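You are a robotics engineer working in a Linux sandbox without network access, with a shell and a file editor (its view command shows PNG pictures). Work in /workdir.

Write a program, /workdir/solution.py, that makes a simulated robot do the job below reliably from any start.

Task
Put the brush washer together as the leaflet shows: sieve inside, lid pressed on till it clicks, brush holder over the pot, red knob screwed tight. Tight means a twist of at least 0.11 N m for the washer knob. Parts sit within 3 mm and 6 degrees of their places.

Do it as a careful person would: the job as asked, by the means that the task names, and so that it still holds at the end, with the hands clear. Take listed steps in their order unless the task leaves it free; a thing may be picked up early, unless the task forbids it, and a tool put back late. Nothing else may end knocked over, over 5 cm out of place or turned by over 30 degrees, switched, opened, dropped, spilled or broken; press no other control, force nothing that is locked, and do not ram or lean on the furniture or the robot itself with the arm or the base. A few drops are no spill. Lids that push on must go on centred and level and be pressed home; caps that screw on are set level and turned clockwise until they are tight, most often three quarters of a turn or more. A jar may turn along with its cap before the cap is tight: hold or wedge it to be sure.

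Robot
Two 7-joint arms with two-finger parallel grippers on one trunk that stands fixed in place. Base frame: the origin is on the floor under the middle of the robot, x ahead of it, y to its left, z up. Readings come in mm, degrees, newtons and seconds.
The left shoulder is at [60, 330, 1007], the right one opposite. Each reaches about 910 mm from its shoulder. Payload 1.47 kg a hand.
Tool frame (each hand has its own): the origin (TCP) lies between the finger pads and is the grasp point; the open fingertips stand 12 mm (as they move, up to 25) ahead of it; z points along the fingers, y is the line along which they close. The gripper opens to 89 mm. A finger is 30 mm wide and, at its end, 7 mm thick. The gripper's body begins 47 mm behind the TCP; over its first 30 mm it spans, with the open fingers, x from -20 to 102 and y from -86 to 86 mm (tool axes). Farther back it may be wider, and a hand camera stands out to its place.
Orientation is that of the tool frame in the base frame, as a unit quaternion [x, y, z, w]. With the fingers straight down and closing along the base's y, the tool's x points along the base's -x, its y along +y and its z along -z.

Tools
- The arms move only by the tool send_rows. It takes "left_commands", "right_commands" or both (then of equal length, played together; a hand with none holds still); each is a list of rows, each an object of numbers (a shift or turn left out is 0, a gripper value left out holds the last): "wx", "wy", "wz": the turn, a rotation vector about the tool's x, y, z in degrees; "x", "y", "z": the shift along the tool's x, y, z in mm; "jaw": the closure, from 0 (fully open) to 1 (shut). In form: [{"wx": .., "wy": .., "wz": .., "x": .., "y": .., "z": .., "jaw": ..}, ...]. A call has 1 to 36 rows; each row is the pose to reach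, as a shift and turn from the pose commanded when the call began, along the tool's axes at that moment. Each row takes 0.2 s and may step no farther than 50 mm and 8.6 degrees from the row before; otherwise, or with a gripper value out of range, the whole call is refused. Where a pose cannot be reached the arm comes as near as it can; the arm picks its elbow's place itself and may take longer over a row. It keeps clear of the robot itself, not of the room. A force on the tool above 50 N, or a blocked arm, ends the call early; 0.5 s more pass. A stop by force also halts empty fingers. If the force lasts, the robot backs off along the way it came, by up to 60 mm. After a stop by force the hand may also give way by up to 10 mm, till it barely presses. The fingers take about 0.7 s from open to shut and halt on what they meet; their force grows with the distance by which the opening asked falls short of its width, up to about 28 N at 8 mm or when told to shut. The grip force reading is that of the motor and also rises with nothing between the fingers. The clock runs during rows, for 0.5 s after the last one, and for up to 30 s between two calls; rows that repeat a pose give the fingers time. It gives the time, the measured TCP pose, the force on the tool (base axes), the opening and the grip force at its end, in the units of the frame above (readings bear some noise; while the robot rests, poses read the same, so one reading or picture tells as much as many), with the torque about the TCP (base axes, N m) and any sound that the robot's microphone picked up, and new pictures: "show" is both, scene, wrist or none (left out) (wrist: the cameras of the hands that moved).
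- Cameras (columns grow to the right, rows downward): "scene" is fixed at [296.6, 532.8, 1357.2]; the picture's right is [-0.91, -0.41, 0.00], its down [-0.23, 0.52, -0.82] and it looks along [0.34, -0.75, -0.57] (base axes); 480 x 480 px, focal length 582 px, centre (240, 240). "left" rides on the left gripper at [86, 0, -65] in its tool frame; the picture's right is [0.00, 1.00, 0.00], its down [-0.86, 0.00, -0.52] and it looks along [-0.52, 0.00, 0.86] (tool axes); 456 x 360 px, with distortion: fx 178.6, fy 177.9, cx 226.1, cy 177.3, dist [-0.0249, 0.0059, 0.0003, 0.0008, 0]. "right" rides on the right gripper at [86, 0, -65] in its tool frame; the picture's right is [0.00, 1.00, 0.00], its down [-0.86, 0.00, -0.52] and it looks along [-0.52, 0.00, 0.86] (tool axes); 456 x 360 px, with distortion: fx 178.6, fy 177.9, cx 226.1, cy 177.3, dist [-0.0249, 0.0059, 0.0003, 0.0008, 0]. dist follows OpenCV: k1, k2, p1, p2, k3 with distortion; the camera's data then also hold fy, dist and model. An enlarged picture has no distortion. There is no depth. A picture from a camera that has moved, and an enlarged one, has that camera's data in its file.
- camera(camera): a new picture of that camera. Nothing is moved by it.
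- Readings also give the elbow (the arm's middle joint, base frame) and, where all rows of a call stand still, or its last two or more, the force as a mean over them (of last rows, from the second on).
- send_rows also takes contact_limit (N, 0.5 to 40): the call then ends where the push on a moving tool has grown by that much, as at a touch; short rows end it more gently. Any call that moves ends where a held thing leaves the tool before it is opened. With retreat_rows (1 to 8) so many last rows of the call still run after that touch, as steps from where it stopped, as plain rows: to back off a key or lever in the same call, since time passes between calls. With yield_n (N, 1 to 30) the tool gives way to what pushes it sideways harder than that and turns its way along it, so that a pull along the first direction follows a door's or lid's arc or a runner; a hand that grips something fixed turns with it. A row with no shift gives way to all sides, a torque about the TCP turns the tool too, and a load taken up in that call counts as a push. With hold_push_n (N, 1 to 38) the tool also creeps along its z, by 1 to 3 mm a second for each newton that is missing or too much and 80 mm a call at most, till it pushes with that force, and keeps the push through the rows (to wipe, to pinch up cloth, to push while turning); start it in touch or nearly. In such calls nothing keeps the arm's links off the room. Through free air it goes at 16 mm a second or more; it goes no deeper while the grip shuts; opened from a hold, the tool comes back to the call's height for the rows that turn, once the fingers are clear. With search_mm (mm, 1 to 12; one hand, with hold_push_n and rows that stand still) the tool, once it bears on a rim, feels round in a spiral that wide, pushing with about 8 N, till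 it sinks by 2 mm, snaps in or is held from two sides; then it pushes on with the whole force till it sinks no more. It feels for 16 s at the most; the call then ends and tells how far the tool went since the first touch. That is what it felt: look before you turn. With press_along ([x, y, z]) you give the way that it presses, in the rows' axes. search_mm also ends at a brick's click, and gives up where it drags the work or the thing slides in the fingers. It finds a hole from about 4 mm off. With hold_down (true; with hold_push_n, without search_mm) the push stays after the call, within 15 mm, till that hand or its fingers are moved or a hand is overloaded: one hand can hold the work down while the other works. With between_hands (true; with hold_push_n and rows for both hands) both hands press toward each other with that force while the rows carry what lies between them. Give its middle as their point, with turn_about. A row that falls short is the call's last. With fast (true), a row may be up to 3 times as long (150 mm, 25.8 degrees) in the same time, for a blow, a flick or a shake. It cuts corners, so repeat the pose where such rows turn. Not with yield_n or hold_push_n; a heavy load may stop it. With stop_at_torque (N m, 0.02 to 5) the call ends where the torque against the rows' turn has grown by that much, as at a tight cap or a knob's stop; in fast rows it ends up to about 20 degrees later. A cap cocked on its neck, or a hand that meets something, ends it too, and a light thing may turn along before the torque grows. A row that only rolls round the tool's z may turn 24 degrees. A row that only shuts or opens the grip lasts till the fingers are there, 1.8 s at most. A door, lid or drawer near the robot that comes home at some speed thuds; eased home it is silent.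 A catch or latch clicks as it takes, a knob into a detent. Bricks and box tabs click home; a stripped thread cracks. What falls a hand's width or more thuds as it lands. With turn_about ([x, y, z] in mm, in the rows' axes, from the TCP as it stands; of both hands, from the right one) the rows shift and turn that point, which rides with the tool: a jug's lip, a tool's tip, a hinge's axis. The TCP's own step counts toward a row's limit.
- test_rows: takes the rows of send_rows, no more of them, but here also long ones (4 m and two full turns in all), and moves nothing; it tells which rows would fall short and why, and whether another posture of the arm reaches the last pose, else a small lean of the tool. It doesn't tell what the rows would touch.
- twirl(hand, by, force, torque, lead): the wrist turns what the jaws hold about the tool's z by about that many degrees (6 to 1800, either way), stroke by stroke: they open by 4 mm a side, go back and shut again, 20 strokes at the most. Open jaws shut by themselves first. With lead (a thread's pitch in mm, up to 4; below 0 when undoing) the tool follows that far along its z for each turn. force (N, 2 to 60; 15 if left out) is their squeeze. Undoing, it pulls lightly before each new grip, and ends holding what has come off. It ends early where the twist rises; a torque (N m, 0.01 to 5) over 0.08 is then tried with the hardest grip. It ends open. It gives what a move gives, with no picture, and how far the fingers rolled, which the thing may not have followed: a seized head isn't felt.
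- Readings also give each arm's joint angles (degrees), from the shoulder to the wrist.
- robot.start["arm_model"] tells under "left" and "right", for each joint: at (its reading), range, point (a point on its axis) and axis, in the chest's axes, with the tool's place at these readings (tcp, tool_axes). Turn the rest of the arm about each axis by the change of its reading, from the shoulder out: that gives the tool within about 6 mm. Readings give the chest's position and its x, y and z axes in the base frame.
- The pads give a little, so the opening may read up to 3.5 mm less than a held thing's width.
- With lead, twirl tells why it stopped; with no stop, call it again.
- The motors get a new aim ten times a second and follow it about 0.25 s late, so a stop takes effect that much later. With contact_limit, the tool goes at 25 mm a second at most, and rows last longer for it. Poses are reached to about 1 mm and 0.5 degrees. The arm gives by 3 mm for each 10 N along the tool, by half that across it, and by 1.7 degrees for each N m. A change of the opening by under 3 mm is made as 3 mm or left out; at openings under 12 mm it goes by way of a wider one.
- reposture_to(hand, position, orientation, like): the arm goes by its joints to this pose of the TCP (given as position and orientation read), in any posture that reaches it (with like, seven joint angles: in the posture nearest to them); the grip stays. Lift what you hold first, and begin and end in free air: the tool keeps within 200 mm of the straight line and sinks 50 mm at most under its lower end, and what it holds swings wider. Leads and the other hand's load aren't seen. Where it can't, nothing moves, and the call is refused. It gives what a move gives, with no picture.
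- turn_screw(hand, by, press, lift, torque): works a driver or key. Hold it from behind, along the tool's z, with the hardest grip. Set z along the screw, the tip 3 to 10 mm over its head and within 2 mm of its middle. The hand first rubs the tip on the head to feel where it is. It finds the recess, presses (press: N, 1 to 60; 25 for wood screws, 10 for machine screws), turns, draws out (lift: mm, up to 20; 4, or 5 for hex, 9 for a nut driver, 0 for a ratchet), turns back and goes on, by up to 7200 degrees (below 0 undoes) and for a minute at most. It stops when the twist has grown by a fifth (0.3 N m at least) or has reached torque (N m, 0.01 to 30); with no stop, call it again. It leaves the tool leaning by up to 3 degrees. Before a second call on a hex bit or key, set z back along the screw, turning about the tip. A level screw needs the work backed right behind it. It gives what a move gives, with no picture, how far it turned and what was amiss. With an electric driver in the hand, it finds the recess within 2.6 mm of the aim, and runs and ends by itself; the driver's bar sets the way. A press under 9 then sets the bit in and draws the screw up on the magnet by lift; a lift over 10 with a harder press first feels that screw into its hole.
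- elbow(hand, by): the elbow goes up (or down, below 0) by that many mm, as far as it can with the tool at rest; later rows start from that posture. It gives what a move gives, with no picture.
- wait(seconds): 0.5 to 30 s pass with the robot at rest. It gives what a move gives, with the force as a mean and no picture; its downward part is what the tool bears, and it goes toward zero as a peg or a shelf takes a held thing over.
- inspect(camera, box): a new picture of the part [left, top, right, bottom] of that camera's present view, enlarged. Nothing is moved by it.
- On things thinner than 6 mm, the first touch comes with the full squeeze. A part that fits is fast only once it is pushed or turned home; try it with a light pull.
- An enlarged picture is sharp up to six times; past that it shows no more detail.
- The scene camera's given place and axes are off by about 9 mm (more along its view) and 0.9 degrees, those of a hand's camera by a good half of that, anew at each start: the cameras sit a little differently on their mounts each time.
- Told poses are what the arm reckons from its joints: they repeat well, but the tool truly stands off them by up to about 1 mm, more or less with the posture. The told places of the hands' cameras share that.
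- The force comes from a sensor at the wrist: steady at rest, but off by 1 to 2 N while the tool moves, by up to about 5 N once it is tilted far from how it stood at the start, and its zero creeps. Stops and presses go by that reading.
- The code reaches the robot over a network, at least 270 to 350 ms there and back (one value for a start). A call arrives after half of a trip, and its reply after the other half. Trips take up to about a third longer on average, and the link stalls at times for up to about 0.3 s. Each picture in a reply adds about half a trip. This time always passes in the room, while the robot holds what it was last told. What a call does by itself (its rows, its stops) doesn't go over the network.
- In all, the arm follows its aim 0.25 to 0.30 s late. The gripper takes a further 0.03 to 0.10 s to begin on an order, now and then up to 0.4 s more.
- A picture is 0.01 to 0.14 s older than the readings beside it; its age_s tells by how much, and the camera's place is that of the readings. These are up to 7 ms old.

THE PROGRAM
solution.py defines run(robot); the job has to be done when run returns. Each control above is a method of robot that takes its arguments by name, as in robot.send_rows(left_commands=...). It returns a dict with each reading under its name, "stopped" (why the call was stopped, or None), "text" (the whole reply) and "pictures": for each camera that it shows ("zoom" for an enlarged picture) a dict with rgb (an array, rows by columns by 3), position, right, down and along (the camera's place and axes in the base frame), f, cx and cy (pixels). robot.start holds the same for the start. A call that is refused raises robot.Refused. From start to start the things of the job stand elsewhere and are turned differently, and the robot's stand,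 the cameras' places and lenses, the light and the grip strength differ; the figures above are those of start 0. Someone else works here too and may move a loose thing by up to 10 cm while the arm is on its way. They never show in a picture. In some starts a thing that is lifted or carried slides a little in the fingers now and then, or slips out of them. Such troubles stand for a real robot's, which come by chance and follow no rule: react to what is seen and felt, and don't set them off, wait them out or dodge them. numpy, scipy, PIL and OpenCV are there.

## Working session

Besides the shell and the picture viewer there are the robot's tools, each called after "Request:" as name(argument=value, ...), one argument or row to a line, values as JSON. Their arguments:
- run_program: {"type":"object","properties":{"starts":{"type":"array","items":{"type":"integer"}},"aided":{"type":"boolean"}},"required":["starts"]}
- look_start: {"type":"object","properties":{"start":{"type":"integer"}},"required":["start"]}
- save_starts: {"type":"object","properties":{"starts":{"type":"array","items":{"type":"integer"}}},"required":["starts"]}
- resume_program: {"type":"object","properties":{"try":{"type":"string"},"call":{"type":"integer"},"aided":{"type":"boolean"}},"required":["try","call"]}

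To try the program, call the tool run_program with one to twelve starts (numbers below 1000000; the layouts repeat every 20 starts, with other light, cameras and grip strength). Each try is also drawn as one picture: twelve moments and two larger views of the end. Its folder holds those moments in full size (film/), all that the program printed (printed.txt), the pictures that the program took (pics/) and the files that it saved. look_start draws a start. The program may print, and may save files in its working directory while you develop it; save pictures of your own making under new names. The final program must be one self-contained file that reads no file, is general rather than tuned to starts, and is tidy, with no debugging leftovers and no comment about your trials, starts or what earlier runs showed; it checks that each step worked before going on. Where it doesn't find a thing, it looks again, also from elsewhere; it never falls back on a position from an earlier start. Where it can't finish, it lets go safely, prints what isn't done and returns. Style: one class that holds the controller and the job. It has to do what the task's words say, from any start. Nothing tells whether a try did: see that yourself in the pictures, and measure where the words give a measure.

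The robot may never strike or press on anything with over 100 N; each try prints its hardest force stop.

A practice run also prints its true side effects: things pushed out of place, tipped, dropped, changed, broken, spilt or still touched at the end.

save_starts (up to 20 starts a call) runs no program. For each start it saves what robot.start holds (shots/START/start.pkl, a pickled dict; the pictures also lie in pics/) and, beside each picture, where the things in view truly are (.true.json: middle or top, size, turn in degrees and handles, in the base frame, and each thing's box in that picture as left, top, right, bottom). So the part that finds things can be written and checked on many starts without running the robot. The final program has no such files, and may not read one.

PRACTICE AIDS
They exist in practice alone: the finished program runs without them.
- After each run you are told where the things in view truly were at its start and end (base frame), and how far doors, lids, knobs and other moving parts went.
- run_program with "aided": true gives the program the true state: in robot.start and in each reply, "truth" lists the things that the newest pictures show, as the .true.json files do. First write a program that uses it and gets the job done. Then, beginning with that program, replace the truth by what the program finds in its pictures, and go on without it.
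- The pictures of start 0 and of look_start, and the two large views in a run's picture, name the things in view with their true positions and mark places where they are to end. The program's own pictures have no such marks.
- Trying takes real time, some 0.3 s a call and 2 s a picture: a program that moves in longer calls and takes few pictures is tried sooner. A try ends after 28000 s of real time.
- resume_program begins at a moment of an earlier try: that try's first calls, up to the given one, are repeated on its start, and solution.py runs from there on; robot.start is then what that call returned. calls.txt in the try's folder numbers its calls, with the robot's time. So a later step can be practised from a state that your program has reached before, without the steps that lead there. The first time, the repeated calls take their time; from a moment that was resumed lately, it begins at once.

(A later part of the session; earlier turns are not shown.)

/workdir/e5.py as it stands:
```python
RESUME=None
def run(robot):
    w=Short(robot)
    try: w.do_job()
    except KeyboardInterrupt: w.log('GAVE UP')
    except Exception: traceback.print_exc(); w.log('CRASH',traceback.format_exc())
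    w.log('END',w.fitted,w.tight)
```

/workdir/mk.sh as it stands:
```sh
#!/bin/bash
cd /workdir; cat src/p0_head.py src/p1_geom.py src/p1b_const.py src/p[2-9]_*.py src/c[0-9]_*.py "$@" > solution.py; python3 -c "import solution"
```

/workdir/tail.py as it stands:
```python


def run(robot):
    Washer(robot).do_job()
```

Request:
run_program(
  starts=[1000,1001,1002,1003,1004,1005,1006,1007,1008,1009],
)

```text
start 1000: the program ran to its end; ended at 586 s after 236 calls; force stops 0; side effects: none; picture: runs/050_start1000/film.png
truly, at the start (base frame, mm): brush washer pot middle [640.0, -224.0, 789.0], turned 2.0 degrees; washer sieve middle [662.0, 52.0, 800.0], turned -86.0 degrees; washer post middle [657.0, 140.0, 839.0], turned -86.0 degrees; brush holder middle [556.0, 93.0, 762.0], turned -86.0 degrees; splash lid middle [597.0, -57.0, 770.0], turned -86.0 degrees; washer knob middle [692.0, -58.0, 763.0], turned -86.0 degrees; washer parts board middle [625.0, 37.0, 765.0], turned -86.0 degrees
truly, at the end (base frame, mm): brush washer pot middle [640.0, -224.0, 789.0], turned 2.0 degrees; washer sieve middle [625.0, -224.0, 803.0], turned -114.0 degrees; washer post middle [693.0, -222.0, 841.0], turned -88.0 degrees; brush holder middle [642.0, -230.0, 904.0], turned 2.0 degrees; splash lid middle [624.0, -225.0, 832.0], turned -122.0 degrees; washer knob middle [692.0, -221.0, 917.0], turned -117.0 degrees
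truly, parts that move: water mister trigger turns from 0 (shut) to 20 (open) degrees: -0 at the start, -0 to -0 on the way, -0 at the end
Done: the washer is put together.

start 1001: the program ran to its end; ended at 572 s after 228 calls; force stops 0; side effects: none; picture: runs/050_start1001/film.png
truly, at the start (base frame, mm): brush washer pot middle [458.0, -201.0, 789.0], turned 3.0 degrees; washer sieve middle [459.0, 77.0, 800.0], turned -87.0 degrees; washer post middle [457.0, 165.0, 839.0], turned -87.0 degrees; brush holder middle [339.0, 154.0, 762.0], turned -78.0 degrees; splash lid middle [391.0, -31.0, 770.0], turned -87.0 degrees; washer knob middle [387.0, 214.0, 760.0], turned -169.0 degrees; washer parts board middle [421.0, 63.0, 765.0], turned -87.0 degrees; brush washer leaflet middle [664.0, -180.0, 883.0], turned -95.0 degrees; wide 26 mm flat paintbrush middle [594.0, 180.0, 756.0], turned 87.0 degrees; 6 mm round paintbrush middle [643.0, 205.0, 754.0], turned 89.0 degrees; plastic cup middle [734.0, 139.0, 786.0], turned -120.0 degrees; water mister trigger middle [820.0, 10.0, 930.0], turned to -0.0 degrees (shut 0.0, open 20.0); eraser middle [720.0, 270.0, 756.0], turned -20.0 degrees; water mister middle [820.0, -20.0, 862.0], turned -90.0 degrees; measuring jug middle [860.0, -220.0, 822.0], turned -90.0 degrees; pencil middle [663.0, 371.0, 753.0], turned -22.0 degrees
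truly, at the end (base frame, mm): brush washer pot middle [458.0, -202.0, 789.0], turned 2.0 degrees; washer sieve middle [442.0, -202.0, 803.0], turned 125.0 degrees; washer post middle [511.0, -199.0, 841.0], turned -178.0 degrees; brush holder middle [460.0, -208.0, 903.0], turned 2.0 degrees; splash lid middle [442.0, -202.0, 832.0], turned -115.0 degrees; washer knob middle [510.0, -200.0, 917.0], turned 120.0 degrees; plastic plate middle [670.0, 500.0, 756.0], turned -90.0 degrees; pencil middle [663.0, 371.0, 753.0], turned -22.0 degrees
truly, parts that move: water mister trigger turns from 0 (shut) to 20 (open) degrees: -0 at the start, -0 to -0 on the way, -0 at the end
Done: the washer is put together.

start 1002: the program ran to its end; ended at 581 s after 236 calls; force stops 0; side effects: none; picture: runs/050_start1002/film.png
truly, at the start (base frame, mm): brush washer pot middle [454.0, -223.0, 789.0], turned 92.0 degrees; washer sieve middle [478.0, 92.0, 800.0], turned -90.0 degrees; washer post middle [480.0, 180.0, 839.0], turned -90.0 degrees; brush holder middle [371.0, 195.0, 762.0], turned -144.0 degrees; splash lid middle [405.0, -12.0, 770.0], turned -90.0 degrees; washer knob middle [493.0, -38.0, 763.0], turned -125.0 degrees; washer parts board middle [440.0, 80.0, 765.0], turned -90.0 degrees; wide 26 mm flat paintbrush middle [594.0, 180.0, 756.0], turned 87.0 degrees; 6 mm round paintbrush middle [643.0, 205.0, 754.0], turned 89.0 degrees; brush washer leaflet middle [671.0, -184.0, 883.0], turned -92.0 degrees; plastic cup middle [734.0, 139.0, 786.0], turned -120.0 degrees; water mister trigger middle [820.0, 10.0, 930.0], turned to -0.0 degrees (shut 0.0, open 20.0); eraser middle [720.0, 270.0, 756.0], turned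 -20.0 degrees; pencil middle [663.0, 371.0, 753.0], turned -22.0 degrees; water mister middle [820.0, -20.0, 862.0], turned -90.0 degrees
truly, at the end (base frame, mm): brush washer pot middle [455.0, -223.0, 789.0], turned 92.0 degrees; washer sieve middle [454.0, -239.0, 803.0], turned -149.0 degrees; washer post middle [453.0, -170.0, 841.0], turned -88.0 degrees; brush holder middle [461.0, -221.0, 903.0], turned 92.0 degrees; splash lid middle [455.0, -239.0, 832.0], turned -119.0 degrees; washer knob middle [453.0, -171.0, 917.0], turned -42.0 degrees; ochre paint jar middle [610.0, 675.0, 781.0], turned -16.0 degrees; plastic plate middle [670.0, 500.0, 756.0], turned -90.0 degrees; pencil middle [663.0, 371.0, 753.0], turned -22.0 degrees
truly, parts that move: water mister trigger turns from 0 (shut) to 20 (open) degrees: -0 at the start, -0 to -0 on the way, -0 at the end
Done: the washer is put together.

start 1003: the program ran to its end; ended at 1641 s after 651 calls; force stops 0; side effects: bw sieve on the floor; picture: runs/050_start1003/film.png
truly, at the start (base frame, mm): brush washer pot middle [487.0, -266.0, 789.0], turned -81.0 degrees; washer sieve middle [508.0, 49.0, 800.0], turned -87.0 degrees; washer post middle [506.0, 137.0, 839.0], turned -87.0 degrees; brush holder middle [404.0, 98.0, 762.0], turned 89.0 degrees; splash lid middle [440.0, -58.0, 770.0], turned -87.0 degrees; washer knob middle [535.0, -62.0, 763.0], turned -87.0 degrees; washer parts board middle [471.0, 36.0, 765.0], turned -87.0 degrees; brush washer leaflet middle [711.0, -247.0, 883.0], turned -90.0 degrees; wide 26 mm flat paintbrush middle [644.0, 130.0, 756.0], turned 87.0 degrees
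truly, at the end (base frame, mm): brush washer pot middle [487.0, -266.0, 789.0], turned -81.0 degrees; washer sieve middle [243.0, 28.0, 41.0], turned 18.0 degrees; washer post middle [506.0, 137.0, 839.0], turned -87.0 degrees; brush holder middle [404.0, 98.0, 762.0], turned 89.0 degrees; splash lid middle [439.0, -56.0, 770.0], turned -89.0 degrees; washer knob middle [535.0, -62.0, 763.0], turned -87.0 degrees; jar lid middle [660.0, 625.0, 809.0], turned -16.0 degrees; ochre paint jar middle [660.0, 625.0, 781.0], turned -16.0 degrees
truly, parts that move: water mister trigger turns from 0 (shut) to 20 (open) degrees: -0 at the start, -0 to -0 on the way, -0 at the end
Looking again: the sieve has slipped.
Looking again: the sieve is not where it was.
Looking again: the sieve is not to be found.
Looking again: the sieve is not to be found.
Looking again: the sieve has slipped.
Looking again: the sieve is not to be found.
Looking again: the sieve is not to be found.
Looking again: the sieve is not to be found.
Looking again: the sieve is not to be found.
Looking again: the sieve is not where it was.
Looking again: the sieve is not to be found.
Looking again: the sieve is not to be found.
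Looking again: the sieve is not where it was.
Looking again: the sieve is not where it was.
Looking again: the sieve is not to be found.
Looking again: the sieve is not to be found.
Looking again: the sieve is not to be found.
Looking again: the sieve is not to be found.
Looking again: the sieve is not to be found.
Looking again: the sieve is not to be found.
Looking again: the sieve is not to be found.
Looking again: the sieve is not to be found.
Looking again: the sieve is not to be found.
Looking again: the sieve is not to be found.
Not done: the sieve is not fitted, the lid is not fitted, the post is not fitted, the holder is not fitted, the knob is not fitted, the knob is not tight.

start 1004: the program ran to its end; ended at 596 s after 226 calls; force stops 0; side effects: none; picture: runs/050_start1004/film.png
truly, at the start (base frame, mm): brush washer pot middle [577.0, -250.0, 789.0], turned -146.0 degrees; washer sieve middle [641.0, 38.0, 800.0], turned -90.0 degrees; washer post middle [643.0, 126.0, 839.0], turned -90.0 degrees; brush holder middle [520.0, 125.0, 762.0], turned -39.0 degrees; splash lid middle [568.0, -66.0, 770.0], turned -90.0 degrees; washer knob middle [663.0, -74.0, 763.0], turned -90.0 degrees
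truly, at the end (base frame, mm): brush washer pot middle [577.0, -250.0, 789.0], turned -146.0 degrees; washer sieve middle [591.0, -241.0, 803.0], turned -117.0 degrees; washer post middle [533.0, -280.0, 841.0], turned -146.0 degrees; brush holder middle [572.0, -246.0, 903.0], turned -146.0 degrees; splash lid middle [591.0, -241.0, 832.0], turned -107.0 degrees; washer knob middle [534.0, -280.0, 917.0], turned 132.0 degrees
truly, parts that move: water mister trigger turns from 0 (shut) to 20 (open) degrees: -0 at the start, -0 to -0 on the way, -0 at the end
Done: the washer is put together.

start 1005: the program ran to its end; ended at 810 s after 299 calls; force stops 0; side effects: none; picture: runs/050_start1005/film.png
truly, at the start (base frame, mm): brush washer pot middle [541.0, -283.0, 789.0], turned 109.0 degrees; washer sieve middle [480.0, 85.0, 800.0], turned 23.0 degrees; washer post middle [586.0, 139.0, 839.0], turned -90.0 degrees; brush holder middle [576.0, 181.0, 762.0], turned -179.0 degrees; splash lid middle [484.0, -76.0, 770.0], turned -144.0 degrees; washer knob middle [593.0, -103.0, 763.0], turned -83.0 degrees; washer parts board middle [546.0, 39.0, 765.0], turned -90.0 degrees; wide 26 mm flat paintbrush middle [694.0, 130.0, 756.0], turned 87.0 degrees; 6 mm round paintbrush middle [743.0, 155.0, 754.0], turned 89.0 degrees; brush washer leaflet middle [764.0, -223.0, 883.0], turned -91.0 degrees
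truly, at the end (base frame, mm): brush washer pot middle [541.0, -283.0, 789.0], turned 109.0 degrees; washer sieve middle [547.0, -297.0, 803.0], turned -17.0 degrees; washer post middle [524.0, -232.0, 841.0], turned 109.0 degrees; brush holder middle [547.0, -278.0, 903.0], turned 110.0 degrees; splash lid middle [547.0, -298.0, 832.0], turned -177.0 degrees; washer knob middle [524.0, -233.0, 917.0], turned -107.0 degrees
Looking again: the post has slipped.
Looking again: the post does not sit right.
Done: the washer is put together.

start 1006: the program ran to its end; ended at 578 s after 226 calls; force stops 0; side effects: none; picture: runs/050_start1006/film.png
truly, at the start (base frame, mm): brush washer pot middle [572.0, -243.0, 789.0], turned -167.0 degrees; washer sieve middle [609.0, 37.0, 800.0], turned -90.0 degrees; washer post middle [610.0, 125.0, 839.0], turned -90.0 degrees; brush holder middle [483.0, 168.0, 762.0], turned -112.0 degrees; splash lid middle [482.0, -91.0, 769.0], turned 166.0 degrees; washer knob middle [613.0, -35.0, 763.0], turned 115.0 degrees; washer parts board middle [571.0, 25.0, 765.0], turned -90.0 degrees
truly, at the end (base frame, mm): brush washer pot middle [572.0, -243.0, 789.0], turned -167.0 degrees; washer sieve middle [588.0, -239.0, 803.0], turned -92.0 degrees; washer post middle [520.0, -255.0, 841.0], turned -167.0 degrees; brush holder middle [569.0, -237.0, 903.0], turned -167.0 degrees; splash lid middle [588.0, -239.0, 832.0], turned 149.0 degrees; washer knob middle [521.0, -255.0, 917.0], turned -48.0 degrees
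Done: the washer is put together.

start 1007: the program ran to its end; ended at 577 s after 236 calls; force stops 0; side effects: none; picture: runs/050_start1007/film.png
truly, at the start (base frame, mm): brush washer pot middle [483.0, -277.0, 789.0], turned -150.0 degrees; washer sieve middle [516.0, 33.0, 800.0], turned -91.0 degrees; washer post middle [520.0, 121.0, 839.0], turned -91.0 degrees; brush holder middle [415.0, 84.0, 762.0], turned -91.0 degrees; splash lid middle [440.0, -69.0, 770.0], turned -91.0 degrees; washer knob middle [469.0, 107.0, 763.0], turned -65.0 degrees; washer parts board middle [477.0, 22.0, 765.0], turned -91.0 degrees; brush washer leaflet middle [716.0, -250.0, 883.0], turned -94.0 degrees; wide 26 mm flat paintbrush middle [644.0, 130.0, 756.0], turned 87.0 degrees
truly, at the end (base frame, mm): brush washer pot middle [483.0, -277.0, 789.0], turned -150.0 degrees; washer sieve middle [496.0, -269.0, 803.0], turned -122.0 degrees; washer post middle [437.0, -303.0, 841.0], turned -61.0 degrees; brush holder middle [478.0, -273.0, 903.0], turned -150.0 degrees; splash lid middle [497.0, -269.0, 832.0], turned -106.0 degrees; washer knob middle [437.0, -303.0, 917.0], turned 126.0 degrees; jar lid middle [660.0, 625.0, 809.0], turned -16.0 degrees
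truly, parts that move: water mister trigger turns from 0 (shut) to 20 (open) degrees: -0 at the start, -0 to -0 on the way, -0 at the end
Done: the washer is put together.

start 1008: the program ran to its end; ended at 574 s after 227 calls; force stops 0; side effects: none; picture: runs/050_start1008/film.png
truly, at the start (base frame, mm): brush washer pot middle [520.0, -184.0, 789.0], turned -179.0 degrees; washer sieve middle [571.0, 148.0, 800.0], turned -96.0 degrees; washer post middle [582.0, 235.0, 839.0], turned -96.0 degrees; brush holder middle [432.0, 193.0, 761.0], turned -85.0 degrees; splash lid middle [476.0, 4.0, 770.0], turned 87.0 degrees; washer knob middle [584.0, 74.0, 763.0], turned 107.0 degrees; washer parts board middle [532.0, 140.0, 765.0], turned -96.0 degrees; wide 26 mm flat paintbrush middle [694.0, 230.0, 756.0], turned 87.0 degrees; brush washer leaflet middle [771.0, -142.0, 883.0], turned -89.0 degrees; 6 mm round paintbrush middle [743.0, 255.0, 754.0], turned 89.0 degrees
truly, at the end (base frame, mm): brush washer pot middle [520.0, -184.0, 789.0], turned -179.0 degrees; washer sieve middle [535.0, -183.0, 803.0], turned -110.0 degrees; washer post middle [466.0, -184.0, 841.0], turned -179.0 degrees; brush holder middle [518.0, -177.0, 903.0], turned -179.0 degrees; splash lid middle [536.0, -184.0, 832.0], turned 58.0 degrees; washer knob middle [467.0, -183.0, 917.0], turned -134.0 degrees
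truly, parts that move: water mister trigger turns from 0 (shut) to 20 (open) degrees: -0 at the start, -0 to -0 on the way, -0 at the end
Done: the washer is put together.

start 1009: the program ran to its end; ended at 891 s after 373 calls; force stops 0; side effects: none; picture: runs/050_start1009/film.png
truly, at the start (base frame, mm): brush washer pot middle [469.0, -169.0, 789.0], turned 94.0 degrees; washer sieve middle [528.0, 138.0, 800.0], turned -88.0 degrees; washer post middle [526.0, 226.0, 839.0], turned -88.0 degrees; brush holder middle [380.0, 198.0, 761.0], turned -76.0 degrees; splash lid middle [459.0, 31.0, 770.0], turned -88.0 degrees; washer knob middle [487.0, 259.0, 763.0], turned 33.0 degrees; brush washer leaflet middle [712.0, -144.0, 883.0], turned -90.0 degrees; washer parts board middle [490.0, 124.0, 765.0], turned -88.0 degrees
truly, at the end (base frame, mm): brush washer pot middle [469.0, -169.0, 789.0], turned 94.0 degrees; washer sieve middle [470.0, -184.0, 803.0], turned -137.0 degrees; washer post middle [465.0, -116.0, 841.0], turned -176.0 degrees; brush holder middle [475.0, -166.0, 903.0], turned 95.0 degrees; splash lid middle [470.0, -185.0, 832.0], turned -114.0 degrees; washer knob middle [465.0, -116.0, 917.0], turned 3.0 degrees
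truly, parts that move: water mister trigger turns from 0 (shut) to 20 (open) degrees: -0 at the start, -0 to -0 on the way, -0 at the end
Looking again: the sieve is not where it was.
Looking again: the holder has slipped.
Looking again: the knob has slipped.
Looking again: the knob has slipped.
Done: the washer is put together.
```

```bash
cd /workdir; ls runs/050_start1003/film | tr '\n' ' '; ls runs/050_start1003/pics | wc -l; sed -n '14,30p' runs/050_start1003/calls.txt | tr '\n' ';'; ./mk.sh devh.py e5.py
```

```text
00_0s.png 01_45s.png 02_88s.png 03_168s.png 04_261s.png 05_384s.png 06_482s.png 07_677s.png 08_959s.png 09_1256s.png 10_1404s.png 11_1641s.png 648
14 23.3 s reposture_to;15 24.6 s send_rows;16 25.2 s inspect;17 26.7 s send_rows;18 30.0 s send_rows;19 31.5 s send_rows;20 33.0 s send_rows;21 34.0 s send_rows;22 34.4 s inspect;23 40.2 s send_rows;24 43.2 s send_rows;25 43.7 s inspect;26 45.3 s send_rows;27 46.4 s send_rows;28 47.4 s send_rows;29 48.9 s send_rows;30 50.1 s send_rows;
```

Request:
run_program(
  starts=[1003],
  aided=true,
)

```text
start 1003: the program ran to its end; ended at 576 s after 232 calls; force stops 0; side effects: none; picture: runs/051_start1003/film.png
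truly, at the start (base frame, mm): brush washer pot middle [487.0, -266.0, 789.0], turned -81.0 degrees; washer sieve middle [508.0, 49.0, 800.0], turned -87.0 degrees; washer post middle [506.0, 137.0, 839.0], turned -87.0 degrees; brush holder middle [404.0, 98.0, 762.0], turned 89.0 degrees; splash lid middle [440.0, -58.0, 770.0], turned -87.0 degrees; washer knob middle [535.0, -62.0, 763.0], turned -87.0 degrees; washer parts board middle [471.0, 36.0, 765.0], turned -87.0 degrees; brush washer leaflet middle [711.0, -247.0, 883.0], turned -90.0 degrees; wide 26 mm flat paintbrush middle [644.0, 130.0, 756.0], turned 87.0 degrees
truly, at the end (base frame, mm): brush washer pot middle [487.0, -266.0, 789.0], turned -81.0 degrees; washer sieve middle [485.0, -250.0, 803.0], turned 42.0 degrees; washer post middle [496.0, -319.0, 841.0], turned -171.0 degrees; brush holder middle [481.0, -269.0, 903.0], turned -80.0 degrees; splash lid middle [484.0, -250.0, 832.0], turned -110.0 degrees; washer knob middle [496.0, -318.0, 917.0], turned 176.0 degrees; jar lid middle [660.0, 625.0, 809.0], turned -16.0 degrees; ochre paint jar middle [660.0, 625.0, 781.0], turned -16.0 degrees
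truly, parts that move: water mister trigger turns from 0 (shut) to 20 (open) degrees: -0 at the start, -0 to -0 on the way, -0 at the end
Done: the washer is put together.
```

View /workdir/runs/050_start1003/film.png

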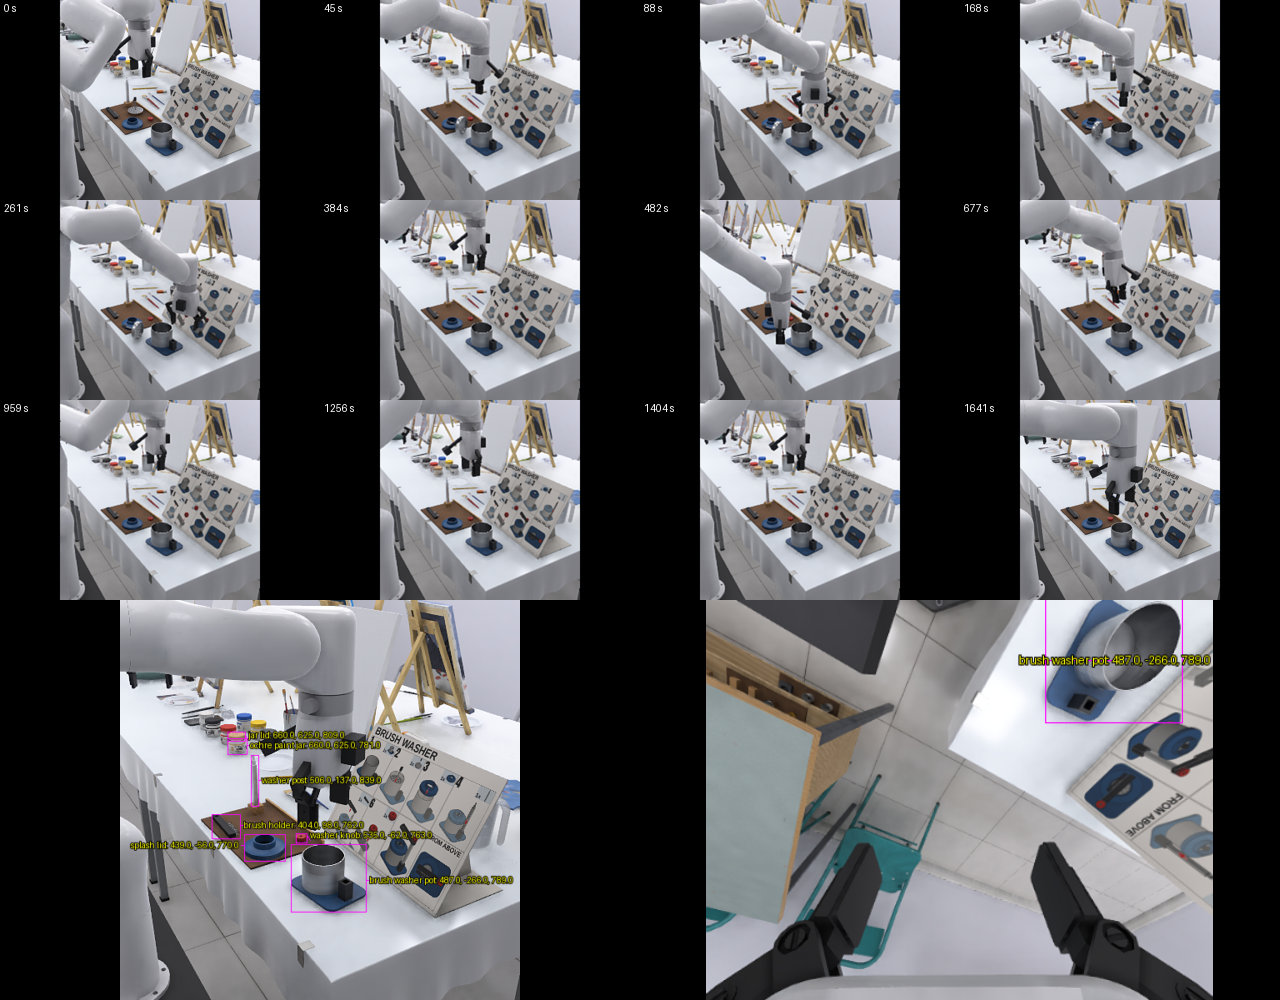

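```bash
cd /workdir && sed -n '26,190p' runs/050_start1003/calls.txt | sed 's/send_rows/r/; s/inspect/I/; s/reposture_to/P/; s/ s / /' | tr '\n' ';'; ls runs/050_start1003/pics | head -8
```

```text
26 45.3 r;27 46.4 r;28 47.4 r;29 48.9 r;30 50.1 r;31 56.7 r;32 59.6 r;33 62.7 r;34 63.1 I;35 63.6 I;36 64.1 I;37 64.6 I;38 65.2 I;39 65.7 I;40 81.8 r;41 88.1 r;42 88.5 I;43 90.7 P;44 92.7 r;45 93.0 I;46 98.7 P;47 100.8 r;48 101.1 I;49 102.5 r;50 103.0 I;51 108.9 r;52 109.2 I;53 110.7 r;54 111.0 I;55 119.2 r;56 119.5 I;57 121.5 P;58 122.7 r;59 123.0 I;60 125.0 r;61 128.4 r;62 131.3 r;63 131.6 I;64 132.0 I;65 132.5 I;66 133.0 I;67 133.5 I;68 134.1 I;69 151.3 r;70 153.7 P;71 156.1 r;72 156.4 I;73 158.0 r;74 158.3 I;75 167.7 r;76 170.2 r;77 170.5 I;78 172.9 r;79 173.2 I;80 179.2 r;81 179.6 I;82 181.0 r;83 181.4 I;84 190.6 r;85 190.9 I;86 193.2 r;87 193.5 I;88 199.6 r;89 205.4 r;90 208.8 r;91 209.2 I;92 209.7 I;93 210.2 I;94 210.8 I;95 211.3 I;96 211.8 I;97 228.0 r;98 230.5 r;99 230.8 I;100 233.0 r;101 233.4 I;102 241.0 r;103 241.4 I;104 242.9 r;105 243.2 I;106 250.2 r;107 250.6 I;108 252.9 r;109 253.2 I;110 260.9 r;111 261.2 I;112 262.6 r;113 263.0 I;114 268.5 r;115 274.5 r;116 276.9 P;117 281.1 r;118 281.4 I;119 281.9 I;120 282.4 I;121 282.9 I;122 283.4 I;123 283.9 I;124 300.6 r;125 303.5 r;126 303.8 I;127 306.1 r;128 306.4 I;129 314.6 r;130 319.1 r;131 319.4 I;132 321.4 r;133 324.7 P;134 325.8 r;135 326.1 I;136 331.7 r;137 332.8 r;138 339.2 P;139 340.3 r;140 343.8 r;141 345.3 r;142 346.6 r;143 347.7 r;144 348.1 I;145 352.9 r;146 354.0 r;147 355.0 r;148 356.5 r;149 357.8 r;150 361.9 r;151 366.2 r;152 366.6 I;153 367.0 I;154 367.6 I;155 368.1 I;156 368.6 I;157 369.1 I;158 384.3 r;159 386.7 r;160 387.2 I;161 388.6 r;162 389.0 I;163 394.7 r;164 395.1 I;165 397.4 r;166 397.8 I;167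 404.6 r;168 404.9 I;169 407.2 r;170 407.6 I;171 412.5 r;172 412.9 I;173 414.7 r;174 415.0 I;175 420.1 r;176 425.0 r;177 426.8 P;178 430.1 r;179 430.4 I;180 430.9 I;181 431.4 I;182 432.0 I;183 432.7 I;184 433.1 I;185 448.7 r;186 455.3 r;187 458.4 r;188 458.8 I;189 460.2 r;190 460.6 I;000_left.json
000_left.png
000_right.json
000_right.png
000_scene.json
000_scene.png
003_zoom.json
003_zoom.png
```

```bash
cd /workdir && ./mk.sh tail.py && md5sum solution.py keep/sol_ctx9_a.py && wc -l solution.py src/* && ls | head -100
```

```text
a6796bb5400c287c46b5afebdd3118e9  solution.py
a6796bb5400c287c46b5afebdd3118e9  keep/sol_ctx9_a.py
  1882 solution.py
    20 src/c0_init.py
   125 src/c1_arm.py
    39 src/c2_see.py
   258 src/c3_plan.py
   300 src/c4_find.py
   333 src/c5_job.py
    13 src/p0_head.py
    79 src/p1_geom.py
    17 src/p1b_const.py
   131 src/p2_shapes.py
   132 src/p3_vision.py
   130 src/p4_parts.py
   168 src/p5_search.py
   133 src/p6_job.py
  3760 total
an1.py
ba.py
ba2.py
ba3.py
ba_cam.pkl
ba_tool.pkl
dev_base.py
devh.py
dv.py
e1.py
e10.py
e11.py
e12.py
e13.py
e2.py
e3.py
e4.py
e5.py
e6.py
e7.py
e8.py
e9.py
ed.py
exp1.py
exp2.py
exp3.py
keep
lg.sh
mk.sh
mkheld.py
mont.py
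pics
runs
shots
sm.py
solution.py
src
src_old
st.py
start0
t_dbg.py
t_fall.py
t_first.py
t_held.py
t_k.py
t_knob.py
t_knob2.py
t_kr.py
t_lay.py
t_lid.py
t_lid2.py
t_lidlog.py
t_load.py
t_one.py
t_p.py
t_plan.py
t_rec.py
t_rec2.py
t_road.py
t_road2.py
t_same.py
t_search.py
t_search2.py
t_slide.py
t_spin.py
t_str.py
t_x.py
tail.py
v
```

```bash
cd /workdir && ls -d */050_* 2>/dev/null | head -20; cat mk.sh; cat tail.py; cat lg.sh; cat st.py
```

```text
runs/050_start1000
runs/050_start1001
runs/050_start1002
runs/050_start1003
runs/050_start1004
runs/050_start1005
runs/050_start1006
runs/050_start1007
runs/050_start1008
runs/050_start1009
#!/bin/bash
cd /workdir; cat src/p0_head.py src/p1_geom.py src/p1b_const.py src/p[2-9]_*.py src/c[0-9]_*.py "$@" > solution.py; python3 -c "import solution"


def run(robot):
    Washer(robot).do_job()
#!/bin/bash
# lg.sh RUN_startS [grep -v pattern]
grep -v "call inspect\|SAVED\|way fault right 1.0\|${2:-zzzz}" /workdir/runs/$1/log.txt | sed 's/the force on the tool changed by as much as/TOUCH/; s/it sank and bears again, or is held from two/SANK/; s/send_rows //; s/  */ /g; s/the twist at the wrist rose to the torque as/TWIST/' | cut -c1-${W:-200}
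import sys,glob
from PIL import Image, ImageDraw
d=sys.argv[1]; fs=[f for k in sys.argv[2:] for f in sorted(glob.glob(f'runs/{d}*/f{int(k):03d}_*.jpg'))]
ims=[Image.open(f) for f in fs]
cols=2 if len(ims)>3 else 1
w=max(i.width for i in ims)
W=Image.new('RGB',(w*cols,360*((len(ims)+cols-1)//cols)))
for k,(i,f) in enumerate(zip(ims,fs)):
    ImageDraw.Draw(i).text((3,3),f[5:],fill=(255,0,255)); W.paste(i,(k%cols*w,k//cols*360))
W.save('v/a.png')
```

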